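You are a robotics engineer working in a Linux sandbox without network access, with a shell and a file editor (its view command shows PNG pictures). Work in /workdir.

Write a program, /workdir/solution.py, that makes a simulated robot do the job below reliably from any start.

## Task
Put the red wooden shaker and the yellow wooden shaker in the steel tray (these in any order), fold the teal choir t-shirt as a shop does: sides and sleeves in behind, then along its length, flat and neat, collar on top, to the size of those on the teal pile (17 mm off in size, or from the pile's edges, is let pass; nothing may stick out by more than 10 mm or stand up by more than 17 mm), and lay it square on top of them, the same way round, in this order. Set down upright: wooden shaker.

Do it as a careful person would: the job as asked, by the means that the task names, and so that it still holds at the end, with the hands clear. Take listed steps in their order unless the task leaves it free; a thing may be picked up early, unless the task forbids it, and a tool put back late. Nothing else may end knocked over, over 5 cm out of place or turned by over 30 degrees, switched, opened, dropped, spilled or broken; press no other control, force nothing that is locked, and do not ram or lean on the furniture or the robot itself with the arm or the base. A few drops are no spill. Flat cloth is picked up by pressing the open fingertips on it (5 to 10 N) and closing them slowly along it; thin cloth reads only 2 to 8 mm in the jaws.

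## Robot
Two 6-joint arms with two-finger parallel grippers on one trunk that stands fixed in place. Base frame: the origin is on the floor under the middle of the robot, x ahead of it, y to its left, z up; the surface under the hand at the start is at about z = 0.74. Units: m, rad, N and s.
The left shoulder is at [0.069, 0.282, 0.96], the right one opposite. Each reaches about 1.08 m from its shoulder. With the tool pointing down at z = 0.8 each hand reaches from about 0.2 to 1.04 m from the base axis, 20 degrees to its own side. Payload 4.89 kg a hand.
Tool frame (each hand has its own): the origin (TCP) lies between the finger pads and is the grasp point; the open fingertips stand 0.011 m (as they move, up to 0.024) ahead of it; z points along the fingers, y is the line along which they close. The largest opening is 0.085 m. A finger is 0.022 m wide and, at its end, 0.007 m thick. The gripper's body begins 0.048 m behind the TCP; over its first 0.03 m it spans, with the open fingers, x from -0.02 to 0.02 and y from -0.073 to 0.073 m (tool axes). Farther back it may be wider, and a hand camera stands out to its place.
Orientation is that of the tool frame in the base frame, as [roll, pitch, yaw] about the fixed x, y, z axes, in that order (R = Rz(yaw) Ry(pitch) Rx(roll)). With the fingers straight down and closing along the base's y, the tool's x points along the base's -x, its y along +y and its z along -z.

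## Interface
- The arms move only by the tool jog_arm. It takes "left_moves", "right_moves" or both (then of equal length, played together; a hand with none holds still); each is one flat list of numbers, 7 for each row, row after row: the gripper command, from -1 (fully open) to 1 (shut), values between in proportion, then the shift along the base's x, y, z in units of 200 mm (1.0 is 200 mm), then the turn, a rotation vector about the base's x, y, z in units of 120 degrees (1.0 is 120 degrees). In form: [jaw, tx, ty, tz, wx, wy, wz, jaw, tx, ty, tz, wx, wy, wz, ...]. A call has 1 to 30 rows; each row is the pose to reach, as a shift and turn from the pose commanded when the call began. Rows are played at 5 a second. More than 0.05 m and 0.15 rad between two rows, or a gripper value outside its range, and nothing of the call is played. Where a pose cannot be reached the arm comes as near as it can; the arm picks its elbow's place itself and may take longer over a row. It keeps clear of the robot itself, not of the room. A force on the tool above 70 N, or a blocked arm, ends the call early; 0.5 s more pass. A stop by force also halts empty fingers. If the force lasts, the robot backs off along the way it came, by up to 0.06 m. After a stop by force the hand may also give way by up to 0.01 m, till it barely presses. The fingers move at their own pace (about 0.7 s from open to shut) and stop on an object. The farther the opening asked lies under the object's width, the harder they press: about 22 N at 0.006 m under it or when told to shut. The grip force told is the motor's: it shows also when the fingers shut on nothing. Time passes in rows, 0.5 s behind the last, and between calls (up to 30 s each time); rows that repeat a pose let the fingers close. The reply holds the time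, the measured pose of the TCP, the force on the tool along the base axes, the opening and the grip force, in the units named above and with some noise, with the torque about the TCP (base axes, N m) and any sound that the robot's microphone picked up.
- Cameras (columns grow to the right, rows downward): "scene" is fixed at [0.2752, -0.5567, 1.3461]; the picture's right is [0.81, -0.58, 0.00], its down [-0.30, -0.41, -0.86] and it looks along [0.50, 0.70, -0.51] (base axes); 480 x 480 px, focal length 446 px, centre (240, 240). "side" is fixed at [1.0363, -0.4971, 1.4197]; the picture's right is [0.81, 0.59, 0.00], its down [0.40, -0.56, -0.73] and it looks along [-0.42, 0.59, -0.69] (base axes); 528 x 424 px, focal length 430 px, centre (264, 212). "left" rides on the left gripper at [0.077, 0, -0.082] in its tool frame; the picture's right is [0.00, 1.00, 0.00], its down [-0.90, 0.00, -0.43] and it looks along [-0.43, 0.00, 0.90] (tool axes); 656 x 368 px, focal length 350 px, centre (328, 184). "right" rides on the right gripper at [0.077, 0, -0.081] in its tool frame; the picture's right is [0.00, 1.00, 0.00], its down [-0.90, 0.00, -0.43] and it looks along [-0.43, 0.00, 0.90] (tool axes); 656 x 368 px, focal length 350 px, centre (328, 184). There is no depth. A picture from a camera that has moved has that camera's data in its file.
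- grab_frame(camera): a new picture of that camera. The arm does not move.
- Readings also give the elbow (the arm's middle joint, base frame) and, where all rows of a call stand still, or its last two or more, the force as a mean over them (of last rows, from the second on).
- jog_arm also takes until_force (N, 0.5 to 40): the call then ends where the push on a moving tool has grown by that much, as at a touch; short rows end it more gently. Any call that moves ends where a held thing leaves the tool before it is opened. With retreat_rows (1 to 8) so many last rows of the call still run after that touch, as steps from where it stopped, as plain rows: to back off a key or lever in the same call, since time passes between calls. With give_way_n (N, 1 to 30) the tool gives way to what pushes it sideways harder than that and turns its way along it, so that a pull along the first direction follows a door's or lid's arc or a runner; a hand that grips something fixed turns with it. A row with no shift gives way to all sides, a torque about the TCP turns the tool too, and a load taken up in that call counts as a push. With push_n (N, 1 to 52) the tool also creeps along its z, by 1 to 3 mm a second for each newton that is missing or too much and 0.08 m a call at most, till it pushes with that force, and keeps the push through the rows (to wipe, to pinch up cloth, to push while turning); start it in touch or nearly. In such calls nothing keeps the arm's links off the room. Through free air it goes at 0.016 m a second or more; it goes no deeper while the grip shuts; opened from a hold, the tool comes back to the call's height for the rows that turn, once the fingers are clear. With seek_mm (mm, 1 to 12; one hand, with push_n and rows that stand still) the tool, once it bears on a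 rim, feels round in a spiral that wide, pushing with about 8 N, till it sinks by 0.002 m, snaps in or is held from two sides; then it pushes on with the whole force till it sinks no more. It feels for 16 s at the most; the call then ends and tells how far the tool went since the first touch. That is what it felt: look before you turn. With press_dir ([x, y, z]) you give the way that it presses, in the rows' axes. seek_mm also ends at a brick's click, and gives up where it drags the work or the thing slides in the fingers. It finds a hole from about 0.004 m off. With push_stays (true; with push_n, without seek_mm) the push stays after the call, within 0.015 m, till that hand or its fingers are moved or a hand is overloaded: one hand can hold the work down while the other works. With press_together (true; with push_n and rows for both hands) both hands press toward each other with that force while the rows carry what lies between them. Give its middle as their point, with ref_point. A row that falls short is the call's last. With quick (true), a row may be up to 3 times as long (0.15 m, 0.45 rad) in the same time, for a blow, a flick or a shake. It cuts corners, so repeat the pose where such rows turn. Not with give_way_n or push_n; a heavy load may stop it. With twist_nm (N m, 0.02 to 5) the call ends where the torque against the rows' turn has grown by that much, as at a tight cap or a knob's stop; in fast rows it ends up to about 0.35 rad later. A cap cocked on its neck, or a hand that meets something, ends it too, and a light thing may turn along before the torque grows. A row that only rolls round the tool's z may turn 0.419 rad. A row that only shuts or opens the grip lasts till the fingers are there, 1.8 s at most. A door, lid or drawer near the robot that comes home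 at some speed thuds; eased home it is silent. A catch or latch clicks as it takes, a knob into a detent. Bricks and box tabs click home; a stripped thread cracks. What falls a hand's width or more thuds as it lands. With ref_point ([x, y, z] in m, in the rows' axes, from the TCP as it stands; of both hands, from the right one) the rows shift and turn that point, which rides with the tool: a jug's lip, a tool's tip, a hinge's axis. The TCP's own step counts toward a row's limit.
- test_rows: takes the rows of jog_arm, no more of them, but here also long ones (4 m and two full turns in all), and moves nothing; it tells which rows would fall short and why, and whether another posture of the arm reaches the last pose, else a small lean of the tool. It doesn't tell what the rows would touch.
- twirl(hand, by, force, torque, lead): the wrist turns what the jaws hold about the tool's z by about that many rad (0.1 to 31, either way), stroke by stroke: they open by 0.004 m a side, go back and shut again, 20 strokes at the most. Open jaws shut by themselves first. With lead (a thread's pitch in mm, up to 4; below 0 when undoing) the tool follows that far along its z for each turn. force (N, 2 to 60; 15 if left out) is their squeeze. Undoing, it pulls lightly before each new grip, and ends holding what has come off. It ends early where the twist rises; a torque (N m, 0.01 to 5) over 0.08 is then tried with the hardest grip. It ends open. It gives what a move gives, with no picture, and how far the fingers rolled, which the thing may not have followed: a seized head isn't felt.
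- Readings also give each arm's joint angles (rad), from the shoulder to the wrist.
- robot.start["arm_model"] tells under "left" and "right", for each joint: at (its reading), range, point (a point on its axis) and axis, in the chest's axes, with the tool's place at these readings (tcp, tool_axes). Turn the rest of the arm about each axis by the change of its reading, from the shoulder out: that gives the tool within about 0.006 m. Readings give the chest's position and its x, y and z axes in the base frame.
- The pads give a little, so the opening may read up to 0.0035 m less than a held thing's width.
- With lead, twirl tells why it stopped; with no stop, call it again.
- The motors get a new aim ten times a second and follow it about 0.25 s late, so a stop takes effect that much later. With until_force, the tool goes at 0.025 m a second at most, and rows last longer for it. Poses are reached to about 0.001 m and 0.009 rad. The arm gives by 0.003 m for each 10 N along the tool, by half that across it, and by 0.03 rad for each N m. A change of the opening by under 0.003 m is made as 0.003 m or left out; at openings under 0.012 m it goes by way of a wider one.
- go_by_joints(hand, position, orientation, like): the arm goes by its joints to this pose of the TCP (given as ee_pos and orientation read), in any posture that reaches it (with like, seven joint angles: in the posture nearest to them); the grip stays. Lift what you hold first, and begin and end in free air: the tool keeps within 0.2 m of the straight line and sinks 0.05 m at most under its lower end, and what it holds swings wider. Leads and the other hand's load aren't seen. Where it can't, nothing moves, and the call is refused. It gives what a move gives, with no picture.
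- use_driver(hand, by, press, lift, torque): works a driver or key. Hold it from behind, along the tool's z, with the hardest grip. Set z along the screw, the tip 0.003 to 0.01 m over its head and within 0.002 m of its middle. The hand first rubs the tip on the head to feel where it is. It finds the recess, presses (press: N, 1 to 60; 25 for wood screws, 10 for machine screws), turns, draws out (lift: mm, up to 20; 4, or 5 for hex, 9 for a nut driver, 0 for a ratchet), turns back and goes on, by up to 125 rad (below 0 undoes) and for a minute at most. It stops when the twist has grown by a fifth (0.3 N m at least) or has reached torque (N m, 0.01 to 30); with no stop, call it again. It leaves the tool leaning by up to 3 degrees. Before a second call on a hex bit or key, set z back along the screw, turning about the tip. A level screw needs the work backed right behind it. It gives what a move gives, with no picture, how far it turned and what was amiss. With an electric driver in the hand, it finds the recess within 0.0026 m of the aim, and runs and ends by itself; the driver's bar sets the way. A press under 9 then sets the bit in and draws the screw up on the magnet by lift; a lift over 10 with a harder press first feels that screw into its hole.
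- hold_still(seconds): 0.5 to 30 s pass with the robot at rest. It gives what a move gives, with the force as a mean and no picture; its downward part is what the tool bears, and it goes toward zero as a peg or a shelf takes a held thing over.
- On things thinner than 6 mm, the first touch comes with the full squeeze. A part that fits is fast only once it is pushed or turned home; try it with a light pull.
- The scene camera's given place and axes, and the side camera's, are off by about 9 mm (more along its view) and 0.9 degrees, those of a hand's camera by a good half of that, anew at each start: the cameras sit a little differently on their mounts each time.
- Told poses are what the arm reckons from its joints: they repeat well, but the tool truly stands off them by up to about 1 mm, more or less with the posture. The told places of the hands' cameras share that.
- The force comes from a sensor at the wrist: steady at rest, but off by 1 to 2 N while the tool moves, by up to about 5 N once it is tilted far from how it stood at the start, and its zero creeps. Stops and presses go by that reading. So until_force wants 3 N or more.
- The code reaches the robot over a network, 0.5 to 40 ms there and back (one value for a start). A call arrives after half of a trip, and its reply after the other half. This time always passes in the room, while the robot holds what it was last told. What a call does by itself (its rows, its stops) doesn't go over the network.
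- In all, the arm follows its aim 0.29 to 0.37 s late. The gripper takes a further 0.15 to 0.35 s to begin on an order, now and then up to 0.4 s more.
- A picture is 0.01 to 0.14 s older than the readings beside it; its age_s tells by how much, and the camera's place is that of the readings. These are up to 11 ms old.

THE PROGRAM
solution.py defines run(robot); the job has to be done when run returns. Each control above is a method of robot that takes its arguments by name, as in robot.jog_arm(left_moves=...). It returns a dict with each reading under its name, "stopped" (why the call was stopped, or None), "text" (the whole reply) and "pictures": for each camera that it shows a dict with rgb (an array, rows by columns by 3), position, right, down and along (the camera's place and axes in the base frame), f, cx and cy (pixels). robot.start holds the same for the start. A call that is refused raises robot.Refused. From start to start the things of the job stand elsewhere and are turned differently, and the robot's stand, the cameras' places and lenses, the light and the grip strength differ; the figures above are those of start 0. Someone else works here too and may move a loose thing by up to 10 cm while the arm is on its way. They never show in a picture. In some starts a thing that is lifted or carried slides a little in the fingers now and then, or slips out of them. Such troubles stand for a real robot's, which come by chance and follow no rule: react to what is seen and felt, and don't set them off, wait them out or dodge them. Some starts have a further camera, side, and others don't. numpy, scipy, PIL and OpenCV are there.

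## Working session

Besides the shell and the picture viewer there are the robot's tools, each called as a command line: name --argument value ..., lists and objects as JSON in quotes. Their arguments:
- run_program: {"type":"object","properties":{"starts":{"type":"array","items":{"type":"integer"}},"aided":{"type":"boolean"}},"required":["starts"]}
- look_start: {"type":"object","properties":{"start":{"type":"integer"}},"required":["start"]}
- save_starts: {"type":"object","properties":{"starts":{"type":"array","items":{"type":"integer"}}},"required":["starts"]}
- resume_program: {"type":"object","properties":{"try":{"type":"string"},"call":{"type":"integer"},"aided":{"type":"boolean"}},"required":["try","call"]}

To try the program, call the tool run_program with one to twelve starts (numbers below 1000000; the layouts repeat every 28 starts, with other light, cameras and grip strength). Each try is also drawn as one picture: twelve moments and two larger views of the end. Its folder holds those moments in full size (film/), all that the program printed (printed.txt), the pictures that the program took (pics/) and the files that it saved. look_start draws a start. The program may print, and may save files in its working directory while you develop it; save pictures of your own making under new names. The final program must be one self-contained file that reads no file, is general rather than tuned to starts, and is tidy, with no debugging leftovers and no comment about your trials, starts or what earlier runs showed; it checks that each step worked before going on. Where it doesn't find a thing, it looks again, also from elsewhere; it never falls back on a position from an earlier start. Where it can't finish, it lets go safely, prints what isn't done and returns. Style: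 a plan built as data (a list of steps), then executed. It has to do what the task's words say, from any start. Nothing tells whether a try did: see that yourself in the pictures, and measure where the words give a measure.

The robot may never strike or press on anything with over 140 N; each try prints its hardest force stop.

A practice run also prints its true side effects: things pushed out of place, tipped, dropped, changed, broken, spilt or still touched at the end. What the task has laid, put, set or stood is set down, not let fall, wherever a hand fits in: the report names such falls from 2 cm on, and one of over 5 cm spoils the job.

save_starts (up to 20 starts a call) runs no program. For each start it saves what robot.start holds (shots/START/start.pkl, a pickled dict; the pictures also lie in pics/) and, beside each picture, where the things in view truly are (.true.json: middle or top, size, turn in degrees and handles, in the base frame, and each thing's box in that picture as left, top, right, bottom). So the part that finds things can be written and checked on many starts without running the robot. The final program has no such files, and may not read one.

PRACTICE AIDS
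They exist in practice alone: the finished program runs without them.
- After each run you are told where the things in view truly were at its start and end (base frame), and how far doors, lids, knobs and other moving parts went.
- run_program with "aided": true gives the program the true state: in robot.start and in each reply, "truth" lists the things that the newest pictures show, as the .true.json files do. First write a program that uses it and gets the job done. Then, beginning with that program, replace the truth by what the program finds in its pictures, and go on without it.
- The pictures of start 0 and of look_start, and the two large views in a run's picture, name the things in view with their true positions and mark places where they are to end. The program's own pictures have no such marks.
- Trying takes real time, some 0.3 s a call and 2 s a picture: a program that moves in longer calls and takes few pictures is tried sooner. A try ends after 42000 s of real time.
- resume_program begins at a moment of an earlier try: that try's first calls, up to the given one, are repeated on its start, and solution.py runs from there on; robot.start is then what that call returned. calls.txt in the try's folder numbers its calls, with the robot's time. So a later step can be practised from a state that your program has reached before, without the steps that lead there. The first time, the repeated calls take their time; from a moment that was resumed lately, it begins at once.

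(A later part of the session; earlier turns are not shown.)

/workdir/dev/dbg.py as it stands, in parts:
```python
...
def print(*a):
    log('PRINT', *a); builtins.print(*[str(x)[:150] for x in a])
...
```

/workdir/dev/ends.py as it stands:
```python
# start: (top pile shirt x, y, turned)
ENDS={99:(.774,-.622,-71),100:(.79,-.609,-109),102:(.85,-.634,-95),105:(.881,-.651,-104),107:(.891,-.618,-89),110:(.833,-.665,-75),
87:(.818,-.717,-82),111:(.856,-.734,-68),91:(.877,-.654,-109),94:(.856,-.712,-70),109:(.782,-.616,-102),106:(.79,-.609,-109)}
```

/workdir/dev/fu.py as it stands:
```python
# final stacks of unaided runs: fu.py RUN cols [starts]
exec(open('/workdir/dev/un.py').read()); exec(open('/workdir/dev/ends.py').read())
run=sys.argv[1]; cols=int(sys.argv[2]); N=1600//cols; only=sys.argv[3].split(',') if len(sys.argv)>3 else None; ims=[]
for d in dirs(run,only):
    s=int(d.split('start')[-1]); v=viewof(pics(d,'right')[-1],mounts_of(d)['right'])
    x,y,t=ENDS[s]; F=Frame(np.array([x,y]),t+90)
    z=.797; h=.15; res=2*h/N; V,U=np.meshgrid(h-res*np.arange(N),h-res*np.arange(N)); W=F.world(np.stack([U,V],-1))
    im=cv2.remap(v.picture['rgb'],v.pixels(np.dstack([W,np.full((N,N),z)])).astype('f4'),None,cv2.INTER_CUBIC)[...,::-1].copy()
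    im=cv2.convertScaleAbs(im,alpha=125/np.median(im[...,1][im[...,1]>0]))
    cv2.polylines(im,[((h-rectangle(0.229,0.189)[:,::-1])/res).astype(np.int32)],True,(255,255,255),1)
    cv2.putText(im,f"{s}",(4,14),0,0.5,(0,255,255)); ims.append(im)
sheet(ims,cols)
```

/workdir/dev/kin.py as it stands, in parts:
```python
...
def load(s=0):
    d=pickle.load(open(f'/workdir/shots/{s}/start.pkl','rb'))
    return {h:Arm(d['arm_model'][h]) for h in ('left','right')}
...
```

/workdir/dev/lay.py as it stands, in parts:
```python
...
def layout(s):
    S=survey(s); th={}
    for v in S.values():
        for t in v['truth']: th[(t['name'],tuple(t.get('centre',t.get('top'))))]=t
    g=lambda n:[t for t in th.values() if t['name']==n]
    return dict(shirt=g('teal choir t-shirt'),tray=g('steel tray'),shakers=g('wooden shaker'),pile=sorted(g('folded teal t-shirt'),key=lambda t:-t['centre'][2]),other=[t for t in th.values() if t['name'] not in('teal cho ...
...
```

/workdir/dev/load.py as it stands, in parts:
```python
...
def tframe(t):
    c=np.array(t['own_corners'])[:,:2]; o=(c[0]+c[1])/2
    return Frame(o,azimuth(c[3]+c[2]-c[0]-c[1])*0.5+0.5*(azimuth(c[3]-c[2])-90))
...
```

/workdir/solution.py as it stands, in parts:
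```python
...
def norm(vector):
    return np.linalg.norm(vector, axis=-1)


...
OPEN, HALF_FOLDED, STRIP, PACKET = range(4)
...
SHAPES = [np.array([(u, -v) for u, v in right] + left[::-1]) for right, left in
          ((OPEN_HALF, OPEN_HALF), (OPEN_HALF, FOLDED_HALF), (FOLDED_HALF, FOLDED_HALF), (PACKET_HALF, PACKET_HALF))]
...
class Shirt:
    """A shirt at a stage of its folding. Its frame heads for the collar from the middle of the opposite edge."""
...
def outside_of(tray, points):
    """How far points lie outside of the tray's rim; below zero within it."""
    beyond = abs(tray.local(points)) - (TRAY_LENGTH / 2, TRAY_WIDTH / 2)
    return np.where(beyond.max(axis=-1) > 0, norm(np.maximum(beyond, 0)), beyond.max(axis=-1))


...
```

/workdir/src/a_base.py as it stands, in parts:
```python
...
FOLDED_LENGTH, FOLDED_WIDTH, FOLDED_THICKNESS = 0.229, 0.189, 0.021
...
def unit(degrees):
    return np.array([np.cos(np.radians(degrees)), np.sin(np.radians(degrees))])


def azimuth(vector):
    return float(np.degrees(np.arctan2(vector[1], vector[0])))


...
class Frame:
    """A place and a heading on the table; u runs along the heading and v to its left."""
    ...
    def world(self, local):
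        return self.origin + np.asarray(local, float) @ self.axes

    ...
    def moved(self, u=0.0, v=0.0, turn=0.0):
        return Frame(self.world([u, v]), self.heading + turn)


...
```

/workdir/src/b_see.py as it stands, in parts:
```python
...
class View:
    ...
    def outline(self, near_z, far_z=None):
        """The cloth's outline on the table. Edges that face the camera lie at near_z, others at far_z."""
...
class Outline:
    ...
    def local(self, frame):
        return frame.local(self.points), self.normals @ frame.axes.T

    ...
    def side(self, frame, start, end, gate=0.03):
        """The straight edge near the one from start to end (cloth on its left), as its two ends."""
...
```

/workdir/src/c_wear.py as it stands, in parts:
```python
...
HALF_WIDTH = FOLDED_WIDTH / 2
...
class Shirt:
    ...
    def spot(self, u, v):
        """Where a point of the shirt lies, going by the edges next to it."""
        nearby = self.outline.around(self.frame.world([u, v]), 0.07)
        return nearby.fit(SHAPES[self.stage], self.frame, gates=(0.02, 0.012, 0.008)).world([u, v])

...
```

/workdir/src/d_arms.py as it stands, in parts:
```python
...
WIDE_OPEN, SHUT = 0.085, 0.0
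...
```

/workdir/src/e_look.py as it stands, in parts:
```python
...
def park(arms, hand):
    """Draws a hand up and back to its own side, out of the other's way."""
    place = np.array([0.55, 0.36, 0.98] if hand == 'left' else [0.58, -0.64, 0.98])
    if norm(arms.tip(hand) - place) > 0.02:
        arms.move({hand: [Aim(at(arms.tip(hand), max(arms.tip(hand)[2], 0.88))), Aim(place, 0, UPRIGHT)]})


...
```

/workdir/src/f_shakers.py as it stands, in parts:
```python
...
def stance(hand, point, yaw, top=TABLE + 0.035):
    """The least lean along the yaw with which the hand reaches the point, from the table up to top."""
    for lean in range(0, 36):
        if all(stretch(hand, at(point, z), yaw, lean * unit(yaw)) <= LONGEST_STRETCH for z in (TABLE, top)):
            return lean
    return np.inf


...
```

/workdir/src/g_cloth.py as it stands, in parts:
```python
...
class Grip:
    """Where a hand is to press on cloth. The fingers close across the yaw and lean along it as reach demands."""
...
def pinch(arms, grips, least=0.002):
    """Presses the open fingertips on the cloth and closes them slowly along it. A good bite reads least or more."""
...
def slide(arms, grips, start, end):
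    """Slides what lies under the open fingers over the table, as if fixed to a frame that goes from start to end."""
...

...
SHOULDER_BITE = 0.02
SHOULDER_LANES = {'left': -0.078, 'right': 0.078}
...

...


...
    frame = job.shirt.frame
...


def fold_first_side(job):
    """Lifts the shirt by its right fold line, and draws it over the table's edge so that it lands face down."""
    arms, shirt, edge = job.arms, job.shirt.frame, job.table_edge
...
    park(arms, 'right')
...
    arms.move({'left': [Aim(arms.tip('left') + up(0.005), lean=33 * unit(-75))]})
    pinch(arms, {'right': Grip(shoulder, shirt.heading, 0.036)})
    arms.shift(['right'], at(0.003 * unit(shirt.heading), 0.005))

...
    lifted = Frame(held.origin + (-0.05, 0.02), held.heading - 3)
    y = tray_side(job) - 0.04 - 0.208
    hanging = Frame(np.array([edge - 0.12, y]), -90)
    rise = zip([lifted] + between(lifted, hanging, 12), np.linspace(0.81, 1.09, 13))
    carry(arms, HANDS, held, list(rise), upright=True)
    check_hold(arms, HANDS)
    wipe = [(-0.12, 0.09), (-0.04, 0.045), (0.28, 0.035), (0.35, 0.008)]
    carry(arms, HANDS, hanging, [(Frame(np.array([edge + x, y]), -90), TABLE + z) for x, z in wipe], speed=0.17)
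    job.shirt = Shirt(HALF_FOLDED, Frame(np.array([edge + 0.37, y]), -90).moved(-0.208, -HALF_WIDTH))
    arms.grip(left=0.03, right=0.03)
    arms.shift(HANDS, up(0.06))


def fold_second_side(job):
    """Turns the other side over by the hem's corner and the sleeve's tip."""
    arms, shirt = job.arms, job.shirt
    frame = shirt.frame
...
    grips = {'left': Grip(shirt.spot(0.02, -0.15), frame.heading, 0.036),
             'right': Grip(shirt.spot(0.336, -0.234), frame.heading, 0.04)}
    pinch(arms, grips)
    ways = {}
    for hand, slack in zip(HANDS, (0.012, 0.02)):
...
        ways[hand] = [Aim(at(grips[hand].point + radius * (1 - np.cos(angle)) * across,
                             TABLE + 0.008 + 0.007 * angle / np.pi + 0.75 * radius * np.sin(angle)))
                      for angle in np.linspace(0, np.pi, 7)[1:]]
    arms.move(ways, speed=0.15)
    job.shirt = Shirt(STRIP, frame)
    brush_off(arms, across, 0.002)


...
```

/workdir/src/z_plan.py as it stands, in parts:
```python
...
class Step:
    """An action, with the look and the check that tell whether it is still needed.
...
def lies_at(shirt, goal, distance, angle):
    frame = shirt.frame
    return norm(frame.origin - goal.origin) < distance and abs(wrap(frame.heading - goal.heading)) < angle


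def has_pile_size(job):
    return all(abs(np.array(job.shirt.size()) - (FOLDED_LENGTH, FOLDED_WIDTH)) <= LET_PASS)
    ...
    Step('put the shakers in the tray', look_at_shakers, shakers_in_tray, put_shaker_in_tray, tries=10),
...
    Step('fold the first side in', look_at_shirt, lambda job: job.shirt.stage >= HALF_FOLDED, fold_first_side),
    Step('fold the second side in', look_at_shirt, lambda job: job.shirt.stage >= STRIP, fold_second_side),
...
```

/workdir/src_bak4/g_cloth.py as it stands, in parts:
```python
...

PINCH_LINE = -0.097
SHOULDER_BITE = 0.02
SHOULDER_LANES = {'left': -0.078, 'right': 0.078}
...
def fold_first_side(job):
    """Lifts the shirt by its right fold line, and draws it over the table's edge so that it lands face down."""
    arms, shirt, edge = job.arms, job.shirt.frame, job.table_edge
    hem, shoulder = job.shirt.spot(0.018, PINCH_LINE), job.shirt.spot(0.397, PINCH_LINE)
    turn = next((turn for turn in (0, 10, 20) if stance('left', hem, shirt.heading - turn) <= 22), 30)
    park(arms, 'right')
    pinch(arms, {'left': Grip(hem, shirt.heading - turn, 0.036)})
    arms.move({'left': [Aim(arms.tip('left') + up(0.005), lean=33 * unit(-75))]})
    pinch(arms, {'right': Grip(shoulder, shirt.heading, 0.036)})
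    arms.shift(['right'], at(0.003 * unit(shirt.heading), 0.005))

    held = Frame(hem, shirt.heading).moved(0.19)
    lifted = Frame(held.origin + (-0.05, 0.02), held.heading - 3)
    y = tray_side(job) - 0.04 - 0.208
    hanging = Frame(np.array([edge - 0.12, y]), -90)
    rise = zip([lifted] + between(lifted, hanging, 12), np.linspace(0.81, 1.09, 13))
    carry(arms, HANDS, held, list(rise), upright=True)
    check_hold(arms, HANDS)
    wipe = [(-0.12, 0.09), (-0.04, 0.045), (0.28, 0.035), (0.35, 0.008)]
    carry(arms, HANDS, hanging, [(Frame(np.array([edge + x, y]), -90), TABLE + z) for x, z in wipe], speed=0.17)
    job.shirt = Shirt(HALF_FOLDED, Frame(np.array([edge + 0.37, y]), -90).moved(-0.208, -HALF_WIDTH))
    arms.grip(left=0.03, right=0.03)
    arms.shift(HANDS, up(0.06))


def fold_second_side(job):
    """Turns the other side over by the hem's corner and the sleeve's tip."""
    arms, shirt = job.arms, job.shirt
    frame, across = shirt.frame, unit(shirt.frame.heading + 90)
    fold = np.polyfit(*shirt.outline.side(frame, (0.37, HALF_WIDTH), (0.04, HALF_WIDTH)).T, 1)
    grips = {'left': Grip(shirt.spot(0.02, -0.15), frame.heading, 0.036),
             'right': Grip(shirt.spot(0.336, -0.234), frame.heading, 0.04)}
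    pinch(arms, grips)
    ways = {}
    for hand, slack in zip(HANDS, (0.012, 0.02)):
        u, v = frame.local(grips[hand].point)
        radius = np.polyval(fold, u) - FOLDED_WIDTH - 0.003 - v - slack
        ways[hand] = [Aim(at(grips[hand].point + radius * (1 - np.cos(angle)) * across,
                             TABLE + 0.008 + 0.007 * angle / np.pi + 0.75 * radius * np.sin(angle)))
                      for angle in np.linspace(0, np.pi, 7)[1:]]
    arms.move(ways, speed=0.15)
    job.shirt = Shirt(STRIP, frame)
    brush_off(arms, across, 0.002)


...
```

```bash
cd /workdir; git status 2>/dev/null | head -1; python - <<'E'
def sub(f,a,b):
    s=open(f).read(); assert s.count(a)==1,(f,a); open(f,'w').write(s.replace(a,b))
g='src/g_cloth.py'
sub(g,"""PINCH_LINE = -0.097
""","""HEM_PINCH, SHOULDER_PINCH = np.array([0.018, -0.1]), np.array([0.397, -0.097])
""")
sub(g,'''def fold_first_side(job):
''','''def hem_stance(frame):
    return stance('left', frame.world(HEM_PINCH), frame.heading)


def swing_hem(job):
    """Turns the open shirt about its right shoulder, so that the left hand reaches across its hem with ease."""
    frame = job.shirt.frame
    pivot = frame.moved(*SHOULDER_PINCH)
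    turn = next((turn for turn in range(-5, -20, -1) if hem_stance(pivot.moved(turn=turn).moved(*-SHOULDER_PINCH)) <= 12), -20)
    grips = {'left': Grip(frame.world([0.035, 0.125]), frame.heading, 0.05, 0.012),
             'right': Grip(frame.world([0.375, -0.097]), frame.heading, WIDE_OPEN, 0.012)}
    slide(job.arms, grips, pivot, pivot.moved(turn=turn))


def fold_first_side(job):
''')
sub(g,"""    hem, shoulder = job.shirt.spot(0.018, PINCH_LINE), job.shirt.spot(0.397, PINCH_LINE)
    turn = next((turn for turn in (0, 10, 20) if stance('left', hem, shirt.heading - turn) <= 22), 30)
    park(arms, 'right')
    pinch(arms, {'left': Grip(hem, shirt.heading - turn, 0.036)})
""","""    hem, shoulder = job.shirt.spot(*HEM_PINCH), job.shirt.spot(*SHOULDER_PINCH)
    park(arms, 'right')
    pinch(arms, {'left': Grip(hem, shirt.heading, 0.036)})
""")
sub(g,"""    held = Frame(hem, shirt.heading).moved(0.19)
""","""    held = Frame((hem + shoulder) / 2, azimuth(shoulder - hem))
""")
sub(g,"""    frame, across = shirt.frame, unit(shirt.frame.heading + 90)
    fold = np.polyfit(*shirt.outline.side(frame, (0.37, HALF_WIDTH), (0.04, HALF_WIDTH)).T, 1)
""","""    frame = shirt.frame
    shoulder, hem = frame.world(shirt.outline.side(frame, (0.37, HALF_WIDTH), (0.04, HALF_WIDTH)))
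    crease = Frame(hem, azimuth(shoulder - hem)).moved(0, -FOLDED_WIDTH - 0.003)
    across = unit(crease.heading + 90)
""")
sub(g,"""        u, v = frame.local(grips[hand].point)
        radius = np.polyval(fold, u) - FOLDED_WIDTH - 0.003 - v - slack
""","""        radius = -crease.local(grips[hand].point)[1] - slack
""")
sub(g,"""    turn = next((turn for turn in range(-5, -20, -1) if hem_stance(pivot.moved(turn=turn).moved(*-SHOULDER_PINCH)) <= 12), -20)
""","""    goals = [pivot.moved(turn=-turn) for turn in range(5, 21)]
    goal = next((goal for goal in goals if hem_stance(goal.moved(*-SHOULDER_PINCH)) <= 12), goals[-1])
""")
sub(g,"slide(job.arms, grips, pivot, pivot.moved(turn=turn))","slide(job.arms, grips, pivot, goal)")
sub('src/z_plan.py',"""    Step('fold the first side in',""","""    Step('bring the hem within reach', look_at_shirt, lambda job: hem_stance(job.shirt.frame) <= 20, swing_hem),
    Step('fold the first side in',""")
E
sed -n '/^def hem_stance/,/^def slanted/p' src/g_cloth.py; cat dev/mock.py
```

```text
def hem_stance(frame):
    return stance('left', frame.world(HEM_PINCH), frame.heading)


def swing_hem(job):
    """Turns the open shirt about its right shoulder, so that the left hand reaches across its hem with ease."""
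    frame = job.shirt.frame
    pivot = frame.moved(*SHOULDER_PINCH)
    goals = [pivot.moved(turn=-turn) for turn in range(5, 21)]
    goal = next((goal for goal in goals if hem_stance(goal.moved(*-SHOULDER_PINCH)) <= 12), goals[-1])
    grips = {'left': Grip(frame.world([0.035, 0.125]), frame.heading, 0.05, 0.012),
             'right': Grip(frame.world([0.375, -0.097]), frame.heading, WIDE_OPEN, 0.012)}
    slide(job.arms, grips, pivot, goal)


def fold_first_side(job):
    """Lifts the shirt by its right fold line, and draws it over the table's edge so that it lands face down."""
    arms, shirt, edge = job.arms, job.shirt.frame, job.table_edge
    hem, shoulder = job.shirt.spot(*HEM_PINCH), job.shirt.spot(*SHOULDER_PINCH)
    park(arms, 'right')
    pinch(arms, {'left': Grip(hem, shirt.heading, 0.036)})
    arms.move({'left': [Aim(arms.tip('left') + up(0.005), lean=33 * unit(-75))]})
    pinch(arms, {'right': Grip(shoulder, shirt.heading, 0.036)})
    arms.shift(['right'], at(0.003 * unit(shirt.heading), 0.005))

    held = Frame((hem + shoulder) / 2, azimuth(shoulder - hem))
    lifted = Frame(held.origin + (-0.05, 0.02), held.heading - 3)
    y = tray_side(job) - 0.04 - 0.208
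    hanging = Frame(np.array([edge - 0.12, y]), -90)
    rise = zip([lifted] + between(lifted, hanging, 12), np.linspace(0.81, 1.09, 13))
    carry(arms, HANDS, held, list(rise), upright=True)
    check_hold(arms, HANDS)
    wipe = [(-0.12, 0.09), (-0.04, 0.045), (0.28, 0.035), (0.35, 0.008)]
    carry(arms, HANDS, hanging, [(Frame(np.array([edge + x, y]), -90), TABLE + z) for x, z in wipe], speed=0.17)
    job.shirt = Shirt(HALF_FOLDED, Frame(np.array([edge + 0.37, y]), -90).moved(-0.208, -HALF_WIDTH))
    arms.grip(left=0.03, right=0.03)
    arms.shift(HANDS, up(0.06))


def fold_second_side(job):
    """Turns the other side over by the hem's corner and the sleeve's tip."""
    arms, shirt = job.arms, job.shirt
    frame = shirt.frame
    shoulder, hem = frame.world(shirt.outline.side(frame, (0.37, HALF_WIDTH), (0.04, HALF_WIDTH)))
    crease = Frame(hem, azimuth(shoulder - hem)).moved(0, -FOLDED_WIDTH - 0.003)
    across = unit(crease.heading + 90)
    grips = {'left': Grip(shirt.spot(0.02, -0.15), frame.heading, 0.036),
             'right': Grip(shirt.spot(0.336, -0.234), frame.heading, 0.04)}
    pinch(arms, grips)
    ways = {}
    for hand, slack in zip(HANDS, (0.012, 0.02)):
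        radius = -crease.local(grips[hand].point)[1] - slack
        ways[hand] = [Aim(at(grips[hand].point + radius * (1 - np.cos(angle)) * across,
                             TABLE + 0.008 + 0.007 * angle / np.pi + 0.75 * radius * np.sin(angle)))
                      for angle in np.linspace(0, np.pi, 7)[1:]]
    arms.move(ways, speed=0.15)
    job.shirt = Shirt(STRIP, frame)
    brush_off(arms, across, 0.002)


def slanted(job):
# offline smoke test of solution.py: an ideal robot, and perception replaced by what the plan expects
import sys,os,pickle,numpy as np
sys.path.insert(0,'/workdir/dev'); os.makedirs('/tmp/mock',exist_ok=True); os.chdir('/tmp/mock'); open('log.txt','w').close()
exec(compile(open('/workdir/solution.py').read(),'solution','exec'),globals())
from lay import layout
class Robot:
    class Refused(Exception): pass
    def __init__(s):
        s.start=pickle.load(open('/workdir/shots/0/start.pkl','rb')); s.r=dict(s.start); s.rows=0; s.calls=0; s.r['clock']=0
    def jog_arm(s,**k):
        r=dict(s.r,stopped=None,text=''); s.calls+=1
        for h in HANDS:
            if f'{h}_moves' not in k: continue
            m=np.array(k[f'{h}_moves']).reshape(-1,7); assert len(m)<=30; n=len(m)
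            d=np.diff(np.vstack([np.zeros(7),m]),axis=0); assert norm(d[:,1:4]).max()*.2<=.05
            shift=m[-1,1:4]*.2
            if 'until_force' in k and shift[2]<-0.02 and k['until_force']!=6: shift[2]+=0.012; r['stopped']='by as much as was asked'
            r[f'{h}_ee_pos']=np.array(r[f'{h}_ee_pos'])+shift
            r[f'{h}_orientation']=(Rotation.from_rotvec(m[-1,4:]*np.radians(120))*Rotation.from_euler('xyz',r[f'{h}_orientation'])).as_euler('xyz')
            r[f'{h}_width']=max((1-m[-1,0])/2*.085,HELD[0])
        s.rows+=n; r['clock']+=n/5+.5; s.r=r; return r
    def grab_frame(s,camera): return s.start
HELD=[0.0415]
def synth(shirt):
    P = shirt.frame.world(SHAPES[shirt.stage]); pts, ns = [], []
    for a, b in zip(P, np.roll(P, -1, 0)):
        for q in np.linspace(a, b, int(norm(b - a) / 0.002) + 1): pts.append(q); ns.append(unit(azimuth(b - a) - 90))
    return Shirt(shirt.stage, shirt.frame, Outline(np.array(pts), np.array(ns)))
_Job=Job
def Job(a): 
    J[0]=_Job(a); return J[0]
J=[None]
_move=move_shaker
def move_shaker(job,colour,other,place,floor,new_yaw):
    _move(job,colour,other,place,floor,new_yaw); SH[colour]=Shaker(np.array(place))
def find_shirt(view,stages,near,within=.2):
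    if J[0].shakers: HELD[0]=0.006
    return synth(J[0].shirt or S0)
def find_pile(view,near): return synth(J[0].pile or P0)
find_stack=find_pile
def calibrate(views,shirt): return np.zeros(6),shirt
def find_table_edge(view): return EDGE
def find_tray(view): return T0_
def find_shaker(view,colour): return Shaker(SH[colour].place.copy())
def has_slid(a,b,c): return False
def find_hem(arms,frame): return frame
_lay=lay_on_pile; LAID=[0]
def lay(job): _lay(job); LAID[0]=1
for st in PLAN:
    if st.action is _lay: st.action=lay
View.sample=lambda self,image,points: np.array([0.0 if LAID[0] else 1.0])
_init=View.__init__; CACHE={}
def init(self,*a):
    if not CACHE: _init(self,*a); CACHE.update(self.__dict__)
    self.__dict__.update(CACHE)
View.__init__=init
for s in map(int,sys.argv[1:] or range(28)):
    l=layout(s); t=l['tray'][0]; p=l['pile'][0]; LAID[0]=0; HELD[0]=.0415
    EDGE=.635 if s in(20,24) else .59; T0_=Frame(np.array(t['centre'][:2]),t['yaw']); P0=Shirt(PACKET,Frame(np.array(p['centre'][:2]),p['yaw']+90).moved(-.1145))
    c=np.array(l['shirt'][0]['own_corners'])[:,:2]; S0=Shirt(OPEN,Frame((c[0]+c[1])/2,azimuth(c[2]+c[3]-c[0]-c[1])))
    SH=dict(zip(SHAKER_COLOURS,[Shaker(np.array(x['centre'][:2])) for x in l['shakers']]))
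    R=Robot(); sys.stdout.write(f'{s} '); run(R); sys.stdout.write(f"   calls {R.calls} t {R.r['clock']:.0f}\n")
```

```bash
cd /workdir; python - <<'E'
g='src/g_cloth.py'; s=open(g).read()
a="""    slide(job.arms, grips, pivot, goal)
"""
assert s.count(a)==1
open(g,'w').write(s.replace(a,a+"""    job.shirt = Shirt(OPEN, goal.moved(*-SHOULDER_PINCH))
"""))
E
cat src/*.py > solution.py; awk 'length>120 {print FILENAME": "FNR": "length}' solution.py; timeout 550 python dev/mock.py 2>&1 | paste - - 
cat > dev/t42.py <<'E'
exec(open('/workdir/dev/load.py').read())
for s in range(28):
    t=[t for t in survey_data(s)['shirt']['truth'] if t['name']=='teal choir t-shirt'][0]; F=tframe(t); l=layout(s)
    if hem_stance(F)>17:
        pivot=F.moved(*SHOULDER_PINCH); goals=[pivot.moved(turn=-k) for k in range(5,21)]
        g=next((g for g in goals if hem_stance(g.moved(*-SHOULDER_PINCH))<=12),goals[-1]); G=g.moved(*-SHOULDER_PINCH)
        T=Frame(np.array(l['tray'][0]['centre'][:2]),l['tray'][0]['yaw']); P=Frame(np.array(l['pile'][0]['centre'][:2]),l['pile'][0]['yaw']+90)
        E=np.vstack([np.linspace(a,b,20) for a,b in zip(SHAPES[OPEN],np.roll(SHAPES[OPEN],-1,0))])
        gp=lambda F:norm(np.maximum(abs(P.local(F.world(E)))-(.1145,.0945),0)).min()
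        print(s,hem_stance(F),'turn',round(g.heading-F.heading),'tray gap %.3f -> %.3f'%(outside_of(T,F.world(E)).min(),outside_of(T,G.world(E)).min()),'pile gap %.3f -> %.3f'%(gp(F),gp(G)),'min x %.3f -> %.3f'%(F.world(E)[:,0].min(),G.world(E)[:,0].min()))
E
python dev/t42.py
```

```text
0 The job is done.	   calls 112 t 222
1 The job is done.	   calls 103 t 207
2 The job is done.	   calls 105 t 211
3 The job is done.	   calls 112 t 224
4 The job is done.	   calls 105 t 210
5 The job is done.	   calls 105 t 211
6 The job is done.	   calls 105 t 211
7 The job is done.	   calls 105 t 210
8 The job is done.	   calls 105 t 210
9 The job is done.	   calls 112 t 222
10 The job is done.	   calls 112 t 224
11 The job is done.	   calls 105 t 210
12 The job is done.	   calls 105 t 213
13 The job is done.	   calls 103 t 206
14 The job is done.	   calls 105 t 213
15 The job is done.	   calls 105 t 211
16 The job is done.	   calls 105 t 209
17 The job is done.	   calls 105 t 213
18 The job is done.	   calls 105 t 211
19 The job is done.	   calls 103 t 202
20 The job is done.	   calls 103 t 208
21 The job is done.	   calls 105 t 212
22 The job is done.	   calls 105 t 209
23 The job is done.	   calls 105 t 211
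24 The job is done.	   calls 105 t 212
25 The job is done.	   calls 105 t 213
26 The job is done.	   calls 105 t 213
27 The job is done.	   calls 112 t 225
0 22 turn -5 tray gap 0.074 -> 0.077 pile gap 0.088 -> 0.090 min x 0.650 -> 0.646
3 inf turn -11 tray gap 0.054 -> 0.056 pile gap 0.102 -> 0.098 min x 0.657 -> 0.652
9 inf turn -12 tray gap 0.027 -> 0.017 pile gap 0.087 -> 0.084 min x 0.670 -> 0.665
10 32 turn -7 tray gap 0.001 -> 0.010 pile gap 0.084 -> 0.082 min x 0.628 -> 0.627
14 18 turn -5 tray gap 0.076 -> 0.086 pile gap 0.056 -> 0.059 min x 0.650 -> 0.648
15 18 turn -5 tray gap 0.119 -> 0.126 pile gap 0.067 -> 0.072 min x 0.635 -> 0.630
25 19 turn -5 tray gap 0.062 -> 0.069 pile gap 0.103 -> 0.102 min x 0.661 -> 0.658
27 inf turn -15 tray gap 0.050 -> 0.068 pile gap 0.047 -> 0.052 min x 0.602 -> 0.608
```

```bash
cd /workdir; cp runs/030_start99/solution.py dev/solution_030.py
```

```text
(no output)
```

run_program --starts '[139,167,195,115,143,93,121,122,84,108,97,103]'

```text
start 139: the program ran to its end; ended at 334 s after 185 calls; force stops 0; side effects: none; picture: runs/031_start139/film.png
truly, at the start (base frame, m): wooden shaker middle [0.661, -0.054, 0.77], turned -77.0 degrees; choir tray top [0.885, 0.08, 0.744], turned -124.0 degrees; wooden shaker middle [0.731, -0.029, 0.77], turned -61.0 degrees; teal choir t-shirt middle [0.841, -0.316, 0.742], its own corners (two of the hem, then the upper outer ends) [[0.602, -0.16, 0.742], [0.618, -0.493, 0.742], [0.968, -0.562, 0.743], [0.944, -0.058, 0.743]], the middle of its top edge [1.044, -0.306, 0.742], 100% lying open; steel tray middle [0.885, 0.08, 0.755], turned -124.0 degrees
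truly, at the end (base frame, m): wooden shaker middle [0.848, 0.072, 0.774], turned -74.0 degrees; choir tray top [0.885, 0.08, 0.744], turned -124.0 degrees; wooden shaker middle [0.918, 0.086, 0.774], turned -91.0 degrees; teal choir t-shirt middle [0.843, -0.736, 0.794], its own corners (two of the hem, then the upper outer ends) [[0.904, -0.68, 0.79], [0.922, -0.73, 0.788], [0.865, -0.669, 0.8], [0.832, -0.709, 0.79]], the middle of its top edge [0.952, -0.69, 0.783], 28% lying open; steel tray middle [0.885, 0.08, 0.755], turned -124.0 degrees; folded teal t-shirt middle [0.858, -0.731, 0.771], turned -67.0 degrees; folded teal t-shirt middle [0.86, -0.739, 0.75], turned -67.0 degrees
The job is done.

start 167: the program ran to its end; ended at 340 s after 195 calls; force stops 0; side effects: none; picture: runs/031_start167/film.png
truly, at the start (base frame, m): wooden shaker middle [0.661, -0.055, 0.77], turned -77.0 degrees; choir tray top [0.885, 0.08, 0.744], turned -124.0 degrees; wooden shaker middle [0.731, -0.03, 0.77], turned -61.0 degrees; teal choir t-shirt middle [0.841, -0.316, 0.742], its own corners (two of the hem, then the upper outer ends) [[0.602, -0.161, 0.742], [0.618, -0.493, 0.742], [0.967, -0.563, 0.743], [0.944, -0.059, 0.743]], the middle of its top edge [1.044, -0.307, 0.742], 100% lying open; steel tray middle [0.885, 0.08, 0.755], turned -124.0 degrees
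truly, at the end (base frame, m): wooden shaker middle [0.848, 0.072, 0.774], turned -73.0 degrees; choir tray top [0.885, 0.08, 0.744], turned -124.0 degrees; wooden shaker middle [0.917, 0.085, 0.774], turned -91.0 degrees; teal choir t-shirt middle [0.848, -0.738, 0.792], its own corners (two of the hem, then the upper outer ends) [[0.914, -0.668, 0.79], [0.935, -0.739, 0.788], [0.864, -0.674, 0.795], [0.903, -0.757, 0.789]], the middle of its top edge [0.956, -0.694, 0.783], 30% lying open; steel tray middle [0.885, 0.08, 0.755], turned -124.0 degrees; folded teal t-shirt middle [0.859, -0.732, 0.771], turned -67.0 degrees; folded teal t-shirt middle [0.861, -0.74, 0.75], turned -67.0 degrees
The job is done.

start 195: the program ran to its end; ended at 345 s after 185 calls; force stops 0; side effects: none; picture: runs/031_start195/film.png
truly, at the start (base frame, m): wooden shaker middle [0.661, -0.054, 0.77], turned -77.0 degrees; choir tray top [0.885, 0.08, 0.744], turned -124.0 degrees; wooden shaker middle [0.731, -0.029, 0.77], turned -61.0 degrees; teal choir t-shirt middle [0.841, -0.316, 0.742], its own corners (two of the hem, then the upper outer ends) [[0.602, -0.16, 0.742], [0.618, -0.493, 0.742], [0.968, -0.562, 0.743], [0.944, -0.058, 0.743]], the middle of its top edge [1.044, -0.306, 0.742], 100% lying open
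truly, at the end (base frame, m): wooden shaker middle [0.845, 0.071, 0.774], turned -73.0 degrees; choir tray top [0.885, 0.08, 0.744], turned -124.0 degrees; wooden shaker middle [0.917, 0.086, 0.774], turned -83.0 degrees; teal choir t-shirt middle [0.847, -0.736, 0.794], its own corners (two of the hem, then the upper outer ends) [[0.912, -0.672, 0.791], [0.933, -0.735, 0.795], [0.867, -0.675, 0.804], [0.847, -0.713, 0.786]], the middle of its top edge [0.952, -0.698, 0.783], 28% lying open; steel tray middle [0.885, 0.08, 0.755], turned -124.0 degrees; folded teal t-shirt middle [0.859, -0.733, 0.771], turned -67.0 degrees; folded teal t-shirt middle [0.861, -0.741, 0.75], turned -67.0 degrees
The job is done.

start 115: the program ran to its end; ended at 299 s after 157 calls; force stops 0; side effects: none; picture: runs/031_start115/film.png
truly, at the start (base frame, m): wooden shaker middle [0.714, 0.067, 0.77], turned -5.0 degrees; choir tray top [0.864, 0.08, 0.744], turned -91.0 degrees; wooden shaker middle [0.781, 0.202, 0.77], turned -81.0 degrees; teal choir t-shirt middle [0.891, -0.274, 0.742], its own corners (two of the hem, then the upper outer ends) [[0.662, -0.105, 0.742], [0.657, -0.438, 0.742], [1.002, -0.528, 0.743], [1.009, -0.024, 0.743]], the middle of its top edge [1.094, -0.277, 0.742], 100% lying open
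truly, at the end (base frame, m): wooden shaker middle [0.836, 0.053, 0.774], turned 21.0 degrees; choir tray top [0.864, 0.08, 0.744], turned -91.0 degrees; wooden shaker middle [0.887, 0.103, 0.774], turned -64.0 degrees; teal choir t-shirt middle [0.809, -0.717, 0.794], its own corners (two of the hem, then the upper outer ends) [[0.877, -0.667, 0.796], [0.888, -0.731, 0.795], [0.851, -0.662, 0.797], [0.839, -0.727, 0.786]], the middle of its top edge [0.918, -0.707, 0.783], 28% lying open; steel tray middle [0.864, 0.08, 0.755], turned -91.0 degrees; folded teal t-shirt middle [0.82, -0.715, 0.771], turned -82.0 degrees; folded teal t-shirt middle [0.821, -0.711, 0.75], turned -82.0 degrees
The job is done.

start 143: the program ran to its end; ended at 314 s after 173 calls; force stops 0; side effects: none; picture: runs/031_start143/film.png
truly, at the start (base frame, m): wooden shaker middle [0.714, 0.067, 0.77], turned -5.0 degrees; choir tray top [0.864, 0.08, 0.744], turned -91.0 degrees; wooden shaker middle [0.781, 0.202, 0.77], turned -81.0 degrees; teal choir t-shirt middle [0.891, -0.274, 0.742], its own corners (two of the hem, then the upper outer ends) [[0.662, -0.105, 0.742], [0.657, -0.438, 0.742], [1.002, -0.528, 0.743], [1.009, -0.024, 0.743]], the middle of its top edge [1.094, -0.277, 0.742], 100% lying open; steel tray middle [0.864, 0.08, 0.755], turned -91.0 degrees
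truly, at the end (base frame, m): wooden shaker middle [0.835, 0.053, 0.774], turned -2.0 degrees; choir tray top [0.864, 0.08, 0.744], turned -91.0 degrees; wooden shaker middle [0.887, 0.101, 0.774], turned -65.0 degrees; teal choir t-shirt middle [0.805, -0.719, 0.793], its own corners (two of the hem, then the upper outer ends) [[0.884, -0.667, 0.791], [0.892, -0.743, 0.789], [0.843, -0.66, 0.795], [0.843, -0.766, 0.79]], the middle of its top edge [0.916, -0.697, 0.783], 29% lying open; steel tray middle [0.864, 0.08, 0.755], turned -91.0 degrees; folded teal t-shirt middle [0.823, -0.716, 0.771], turned -81.0 degrees; folded teal t-shirt middle [0.824, -0.713, 0.75], turned -82.0 degrees
put the shakers in the tray: the red shaker is not where it was
The job is done.

start 93: the program ran to its end; ended at 315 s after 172 calls; force stops 0; side effects: none; picture: runs/031_start93/film.png
truly, at the start (base frame, m): wooden shaker middle [0.69, -0.027, 0.77], turned -94.0 degrees; choir tray top [0.863, 0.051, 0.744], turned -92.0 degrees; wooden shaker middle [0.708, 0.158, 0.77], turned -67.0 degrees; teal choir t-shirt middle [0.902, -0.267, 0.742], its own corners (two of the hem, then the upper outer ends) [[0.67, -0.102, 0.742], [0.671, -0.435, 0.742], [1.018, -0.519, 0.743], [1.016, -0.014, 0.743]], the middle of its top edge [1.105, -0.266, 0.742], 100% lying open
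truly, at the end (base frame, m): wooden shaker middle [0.885, 0.024, 0.774], turned -61.0 degrees; choir tray top [0.863, 0.051, 0.744], turned -92.0 degrees; wooden shaker middle [0.836, 0.076, 0.774], turned -48.0 degrees; teal choir t-shirt middle [0.81, -0.668, 0.793], its own corners (two of the hem, then the upper outer ends) [[0.889, -0.645, 0.79], [0.88, -0.687, 0.789], [0.868, -0.63, 0.797], [0.851, -0.718, 0.791]], the middle of its top edge [0.926, -0.68, 0.783], 29% lying open; steel tray middle [0.863, 0.051, 0.755], turned -92.0 degrees; folded teal t-shirt middle [0.824, -0.67, 0.771], turned -94.0 degrees; folded teal t-shirt middle [0.822, -0.676, 0.75], turned -96.0 degrees
put the shakers in the tray: the yellow shaker was put back
The job is done.

start 121: the program ran to its end; ended at 302 s after 159 calls; force stops 0; side effects: none; picture: runs/031_start121/film.png
truly, at the start (base frame, m): wooden shaker middle [0.69, -0.027, 0.77], turned -94.0 degrees; choir tray top [0.863, 0.051, 0.744], turned -92.0 degrees; wooden shaker middle [0.708, 0.158, 0.77], turned -67.0 degrees; teal choir t-shirt middle [0.902, -0.267, 0.742], its own corners (two of the hem, then the upper outer ends) [[0.67, -0.102, 0.742], [0.671, -0.435, 0.742], [1.018, -0.519, 0.743], [1.016, -0.014, 0.743]], the middle of its top edge [1.105, -0.266, 0.742], 100% lying open; folded teal t-shirt middle [0.828, -0.678, 0.771], turned -93.0 degrees; folded teal t-shirt middle [0.827, -0.678, 0.75], turned -95.0 degrees; steel tray middle [0.863, 0.051, 0.755], turned -92.0 degrees
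truly, at the end (base frame, m): wooden shaker middle [0.885, 0.023, 0.774], turned -61.0 degrees; choir tray top [0.863, 0.051, 0.744], turned -92.0 degrees; wooden shaker middle [0.836, 0.075, 0.774], turned -48.0 degrees; teal choir t-shirt middle [0.81, -0.669, 0.793], its own corners (two of the hem, then the upper outer ends) [[0.894, -0.64, 0.791], [0.886, -0.703, 0.794], [0.858, -0.622, 0.795], [0.847, -0.705, 0.789]], the middle of its top edge [0.923, -0.68, 0.783], 28% lying open; steel tray middle [0.863, 0.051, 0.755], turned -92.0 degrees; folded teal t-shirt middle [0.824, -0.669, 0.771], turned -94.0 degrees; folded teal t-shirt middle [0.821, -0.676, 0.75], turned -95.0 degrees
The job is done.

start 122: the program ran to its end; ended at 312 s after 163 calls; force stops 0; side effects: none; picture: runs/031_start122/film.png
truly, at the start (base frame, m): wooden shaker middle [0.809, -0.069, 0.77], turned -83.0 degrees; choir tray top [0.877, 0.063, 0.744], turned -97.0 degrees; wooden shaker middle [0.661, 0.166, 0.77], turned -97.0 degrees; teal choir t-shirt middle [0.862, -0.261, 0.742], its own corners (two of the hem, then the upper outer ends) [[0.628, -0.098, 0.742], [0.633, -0.431, 0.742], [0.981, -0.512, 0.743], [0.972, -0.007, 0.743]], the middle of its top edge [1.065, -0.258, 0.742], 100% lying open; steel tray middle [0.877, 0.063, 0.755], turned -97.0 degrees
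truly, at the end (base frame, m): wooden shaker middle [0.897, 0.034, 0.774], turned -57.0 degrees; choir tray top [0.877, 0.063, 0.744], turned -97.0 degrees; wooden shaker middle [0.853, 0.09, 0.774], turned -82.0 degrees; teal choir t-shirt middle [0.847, -0.716, 0.792], its own corners (two of the hem, then the upper outer ends) [[0.915, -0.648, 0.791], [0.941, -0.715, 0.792], [0.867, -0.652, 0.795], [0.907, -0.74, 0.791]], the middle of its top edge [0.953, -0.676, 0.783], 29% lying open; steel tray middle [0.877, 0.063, 0.755], turned -97.0 degrees; folded teal t-shirt middle [0.857, -0.711, 0.771], turned -68.0 degrees; folded teal t-shirt middle [0.858, -0.718, 0.75], turned -68.0 degrees
The job is done.

start 84: the program ran to its end; ended at 309 s after 167 calls; force stops 0; side effects: none; picture: runs/031_start84/film.png
truly, at the start (base frame, m): wooden shaker middle [0.663, 0.058, 0.77], turned -112.0 degrees; choir tray top [0.825, 0.125, 0.744], turned -78.0 degrees; wooden shaker middle [0.667, 0.221, 0.77], turned -91.0 degrees; teal choir t-shirt middle [0.882, -0.23, 0.742], its own corners (two of the hem, then the upper outer ends) [[0.65, -0.064, 0.742], [0.651, -0.397, 0.742], [0.997, -0.482, 0.743], [0.996, 0.022, 0.743]], the middle of its top edge [1.085, -0.23, 0.742], 100% lying open; steel tray middle [0.825, 0.125, 0.755], turned -78.0 degrees
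truly, at the end (base frame, m): wooden shaker middle [0.852, 0.106, 0.774], turned -70.0 degrees; choir tray top [0.825, 0.125, 0.744], turned -78.0 degrees; wooden shaker middle [0.792, 0.143, 0.774], turned -61.0 degrees; teal choir t-shirt middle [0.884, -0.646, 0.792], its own corners (two of the hem, then the upper outer ends) [[0.975, -0.641, 0.791], [0.955, -0.698, 0.791], [0.938, -0.609, 0.796], [0.914, -0.706, 0.792]], the middle of its top edge [0.992, -0.681, 0.783], 29% lying open; steel tray middle [0.825, 0.125, 0.755], turned -78.0 degrees; folded teal t-shirt middle [0.894, -0.648, 0.771], turned -107.0 degrees; folded teal t-shirt middle [0.891, -0.651, 0.75], turned -109.0 degrees
The job is done.

start 108: the program ran to its end; ended at 226 s after 173 calls; force stops 0; side effects: none; picture: runs/031_start108/film.png
truly, at the start (base frame, m): wooden shaker middle [0.708, 0.084, 0.77], turned -61.0 degrees; choir tray top [0.861, 0.19, 0.744], turned -90.0 degrees; wooden shaker middle [0.699, 0.211, 0.77], turned 176.0 degrees; teal choir t-shirt middle [0.891, -0.183, 0.742], its own corners (two of the hem, then the upper outer ends) [[0.658, -0.018, 0.742], [0.661, -0.351, 0.742], [1.007, -0.435, 0.743], [1.004, 0.07, 0.743]], the middle of its top edge [1.094, -0.182, 0.742], 100% lying open; steel tray middle [0.861, 0.19, 0.755], turned -90.0 degrees
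truly, at the end (base frame, m): wooden shaker middle [0.834, 0.146, 0.774], turned -38.0 degrees; choir tray top [0.859, 0.182, 0.744], turned -89.0 degrees; wooden shaker middle [0.87, 0.225, 0.765], turned 94.0 degrees; teal choir t-shirt middle [0.891, -0.183, 0.742], its own corners (two of the hem, then the upper outer ends) [[0.658, -0.018, 0.742], [0.661, -0.351, 0.742], [1.007, -0.435, 0.743], [1.004, 0.07, 0.743]], the middle of its top edge [1.094, -0.182, 0.742], 100% lying open; steel tray middle [0.859, 0.182, 0.755], turned -89.0 degrees; folded teal t-shirt middle [0.849, -0.59, 0.771], turned -119.0 degrees; folded teal t-shirt middle [0.847, -0.582, 0.75], turned -122.0 degrees
put the shakers in the tray: stopped in row 5 (left hand): the held thing left the tool; the commanded pose is now the measured one
letting go: stopped in row 1 (left hand): the held thing left the tool; the commanded pose is now the measured one
put the shakers in the tray: stopped in row 5 (left hand): the held thing left the tool; the commanded pose is now the measured one
put the shakers in the tray: something is in the way of the grip on the yellow shaker
put the shakers in the tray: something is in the way of the grip on the yellow shaker
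put the shakers in the tray: something is in the way of the grip on the yellow shaker
put the shakers in the tray: something is in the way of the grip on the yellow shaker
put the shakers in the tray: something is in the way of the grip on the yellow shaker
put the shakers in the tray: something is in the way of the grip on the yellow shaker
put the shakers in the tray: something is in the way of the grip on the yellow shaker
Not done: put the shakers in the tray; bring the hem within reach; fold the first side in; fold the second side in; turn the strip; fold it along its length; have it at the pile's size; make room for the pile; fetch the pile; line the shirt up with the pile; lay the shirt on the pile; have it square on the pile; put the pile back; have the shakers still in the tray

start 97: the program ran to its end; ended at 287 s after 153 calls; force stops 0; side effects: none; picture: runs/031_start97/film.png
truly, at the start (base frame, m): wooden shaker middle [0.703, 0.01, 0.77], turned -113.0 degrees; choir tray top [0.832, 0.058, 0.744], turned -87.0 degrees; wooden shaker middle [0.667, 0.134, 0.77], turned -25.0 degrees; teal choir t-shirt middle [0.836, -0.254, 0.742], its own corners (two of the hem, then the upper outer ends) [[0.61, -0.08, 0.742], [0.599, -0.413, 0.742], [0.942, -0.51, 0.743], [0.959, -0.006, 0.743]], the middle of its top edge [1.039, -0.261, 0.742], 100% lying open; steel tray middle [0.832, 0.058, 0.755], turned -87.0 degrees
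truly, at the end (base frame, m): wooden shaker middle [0.858, 0.034, 0.774], turned -72.0 degrees; choir tray top [0.832, 0.058, 0.744], turned -87.0 degrees; wooden shaker middle [0.804, 0.082, 0.774], turned 3.0 degrees; teal choir t-shirt middle [0.806, -0.671, 0.793], its own corners (two of the hem, then the upper outer ends) [[0.886, -0.637, 0.791], [0.884, -0.705, 0.794], [0.85, -0.618, 0.797], [0.856, -0.715, 0.791]], the middle of its top edge [0.918, -0.678, 0.783], 28% lying open; steel tray middle [0.832, 0.058, 0.755], turned -87.0 degrees; folded teal t-shirt middle [0.816, -0.672, 0.771], turned -92.0 degrees; folded teal t-shirt middle [0.814, -0.676, 0.75], turned -93.0 degrees
The job is done.

start 103: the program ran to its end; ended at 281 s after 151 calls; force stops 0; side effects: none; picture: runs/031_start103/film.png
truly, at the start (base frame, m): wooden shaker middle [0.715, 0.174, 0.77], turned 158.0 degrees; choir tray top [0.872, 0.275, 0.744], turned -96.0 degrees; wooden shaker middle [0.677, 0.312, 0.77], turned -76.0 degrees; teal choir t-shirt middle [0.866, -0.13, 0.742], its own corners (two of the hem, then the upper outer ends) [[0.635, 0.037, 0.742], [0.635, -0.296, 0.742], [0.981, -0.382, 0.743], [0.981, 0.122, 0.743]], the middle of its top edge [1.069, -0.13, 0.742], 100% lying open; steel tray middle [0.872, 0.275, 0.755], turned -96.0 degrees
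truly, at the end (base frame, m): wooden shaker middle [0.894, 0.246, 0.774], turned 173.0 degrees; choir tray top [0.872, 0.275, 0.744], turned -96.0 degrees; wooden shaker middle [0.849, 0.3, 0.774], turned -71.0 degrees; teal choir t-shirt middle [0.811, -0.529, 0.794], its own corners (two of the hem, then the upper outer ends) [[0.876, -0.474, 0.79], [0.897, -0.522, 0.793], [0.833, -0.468, 0.799], [0.813, -0.493, 0.79]], the middle of its top edge [0.922, -0.502, 0.783], 29% lying open; steel tray middle [0.872, 0.275, 0.755], turned -96.0 degrees; folded teal t-shirt middle [0.822, -0.527, 0.771], turned -69.0 degrees; folded teal t-shirt middle [0.823, -0.53, 0.75], turned -71.0 degrees
The job is done.
```

```bash
cd /workdir; cat >> dev/ends.py <<'E'
ENDS.update({139:(.858,-.731,-67),167:(.859,-.732,-67),195:(.859,-.733,-67),115:(.82,-.715,-82),143:(.823,-.716,-81),93:(.824,-.67,-94),121:(.824,-.669,-94),
122:(.857,-.711,-68),84:(.894,-.648,-107),97:(.816,-.672,-92),103:(.822,-.527,-69)})
E
python dev/fu.py 031 4 139,167,195,115,143,93,121,122,84,97,103; cp dev/m.png dev/m3.png; python dev/t38.py 031 2>&1 | tail -3
```

```text
(no output)
```

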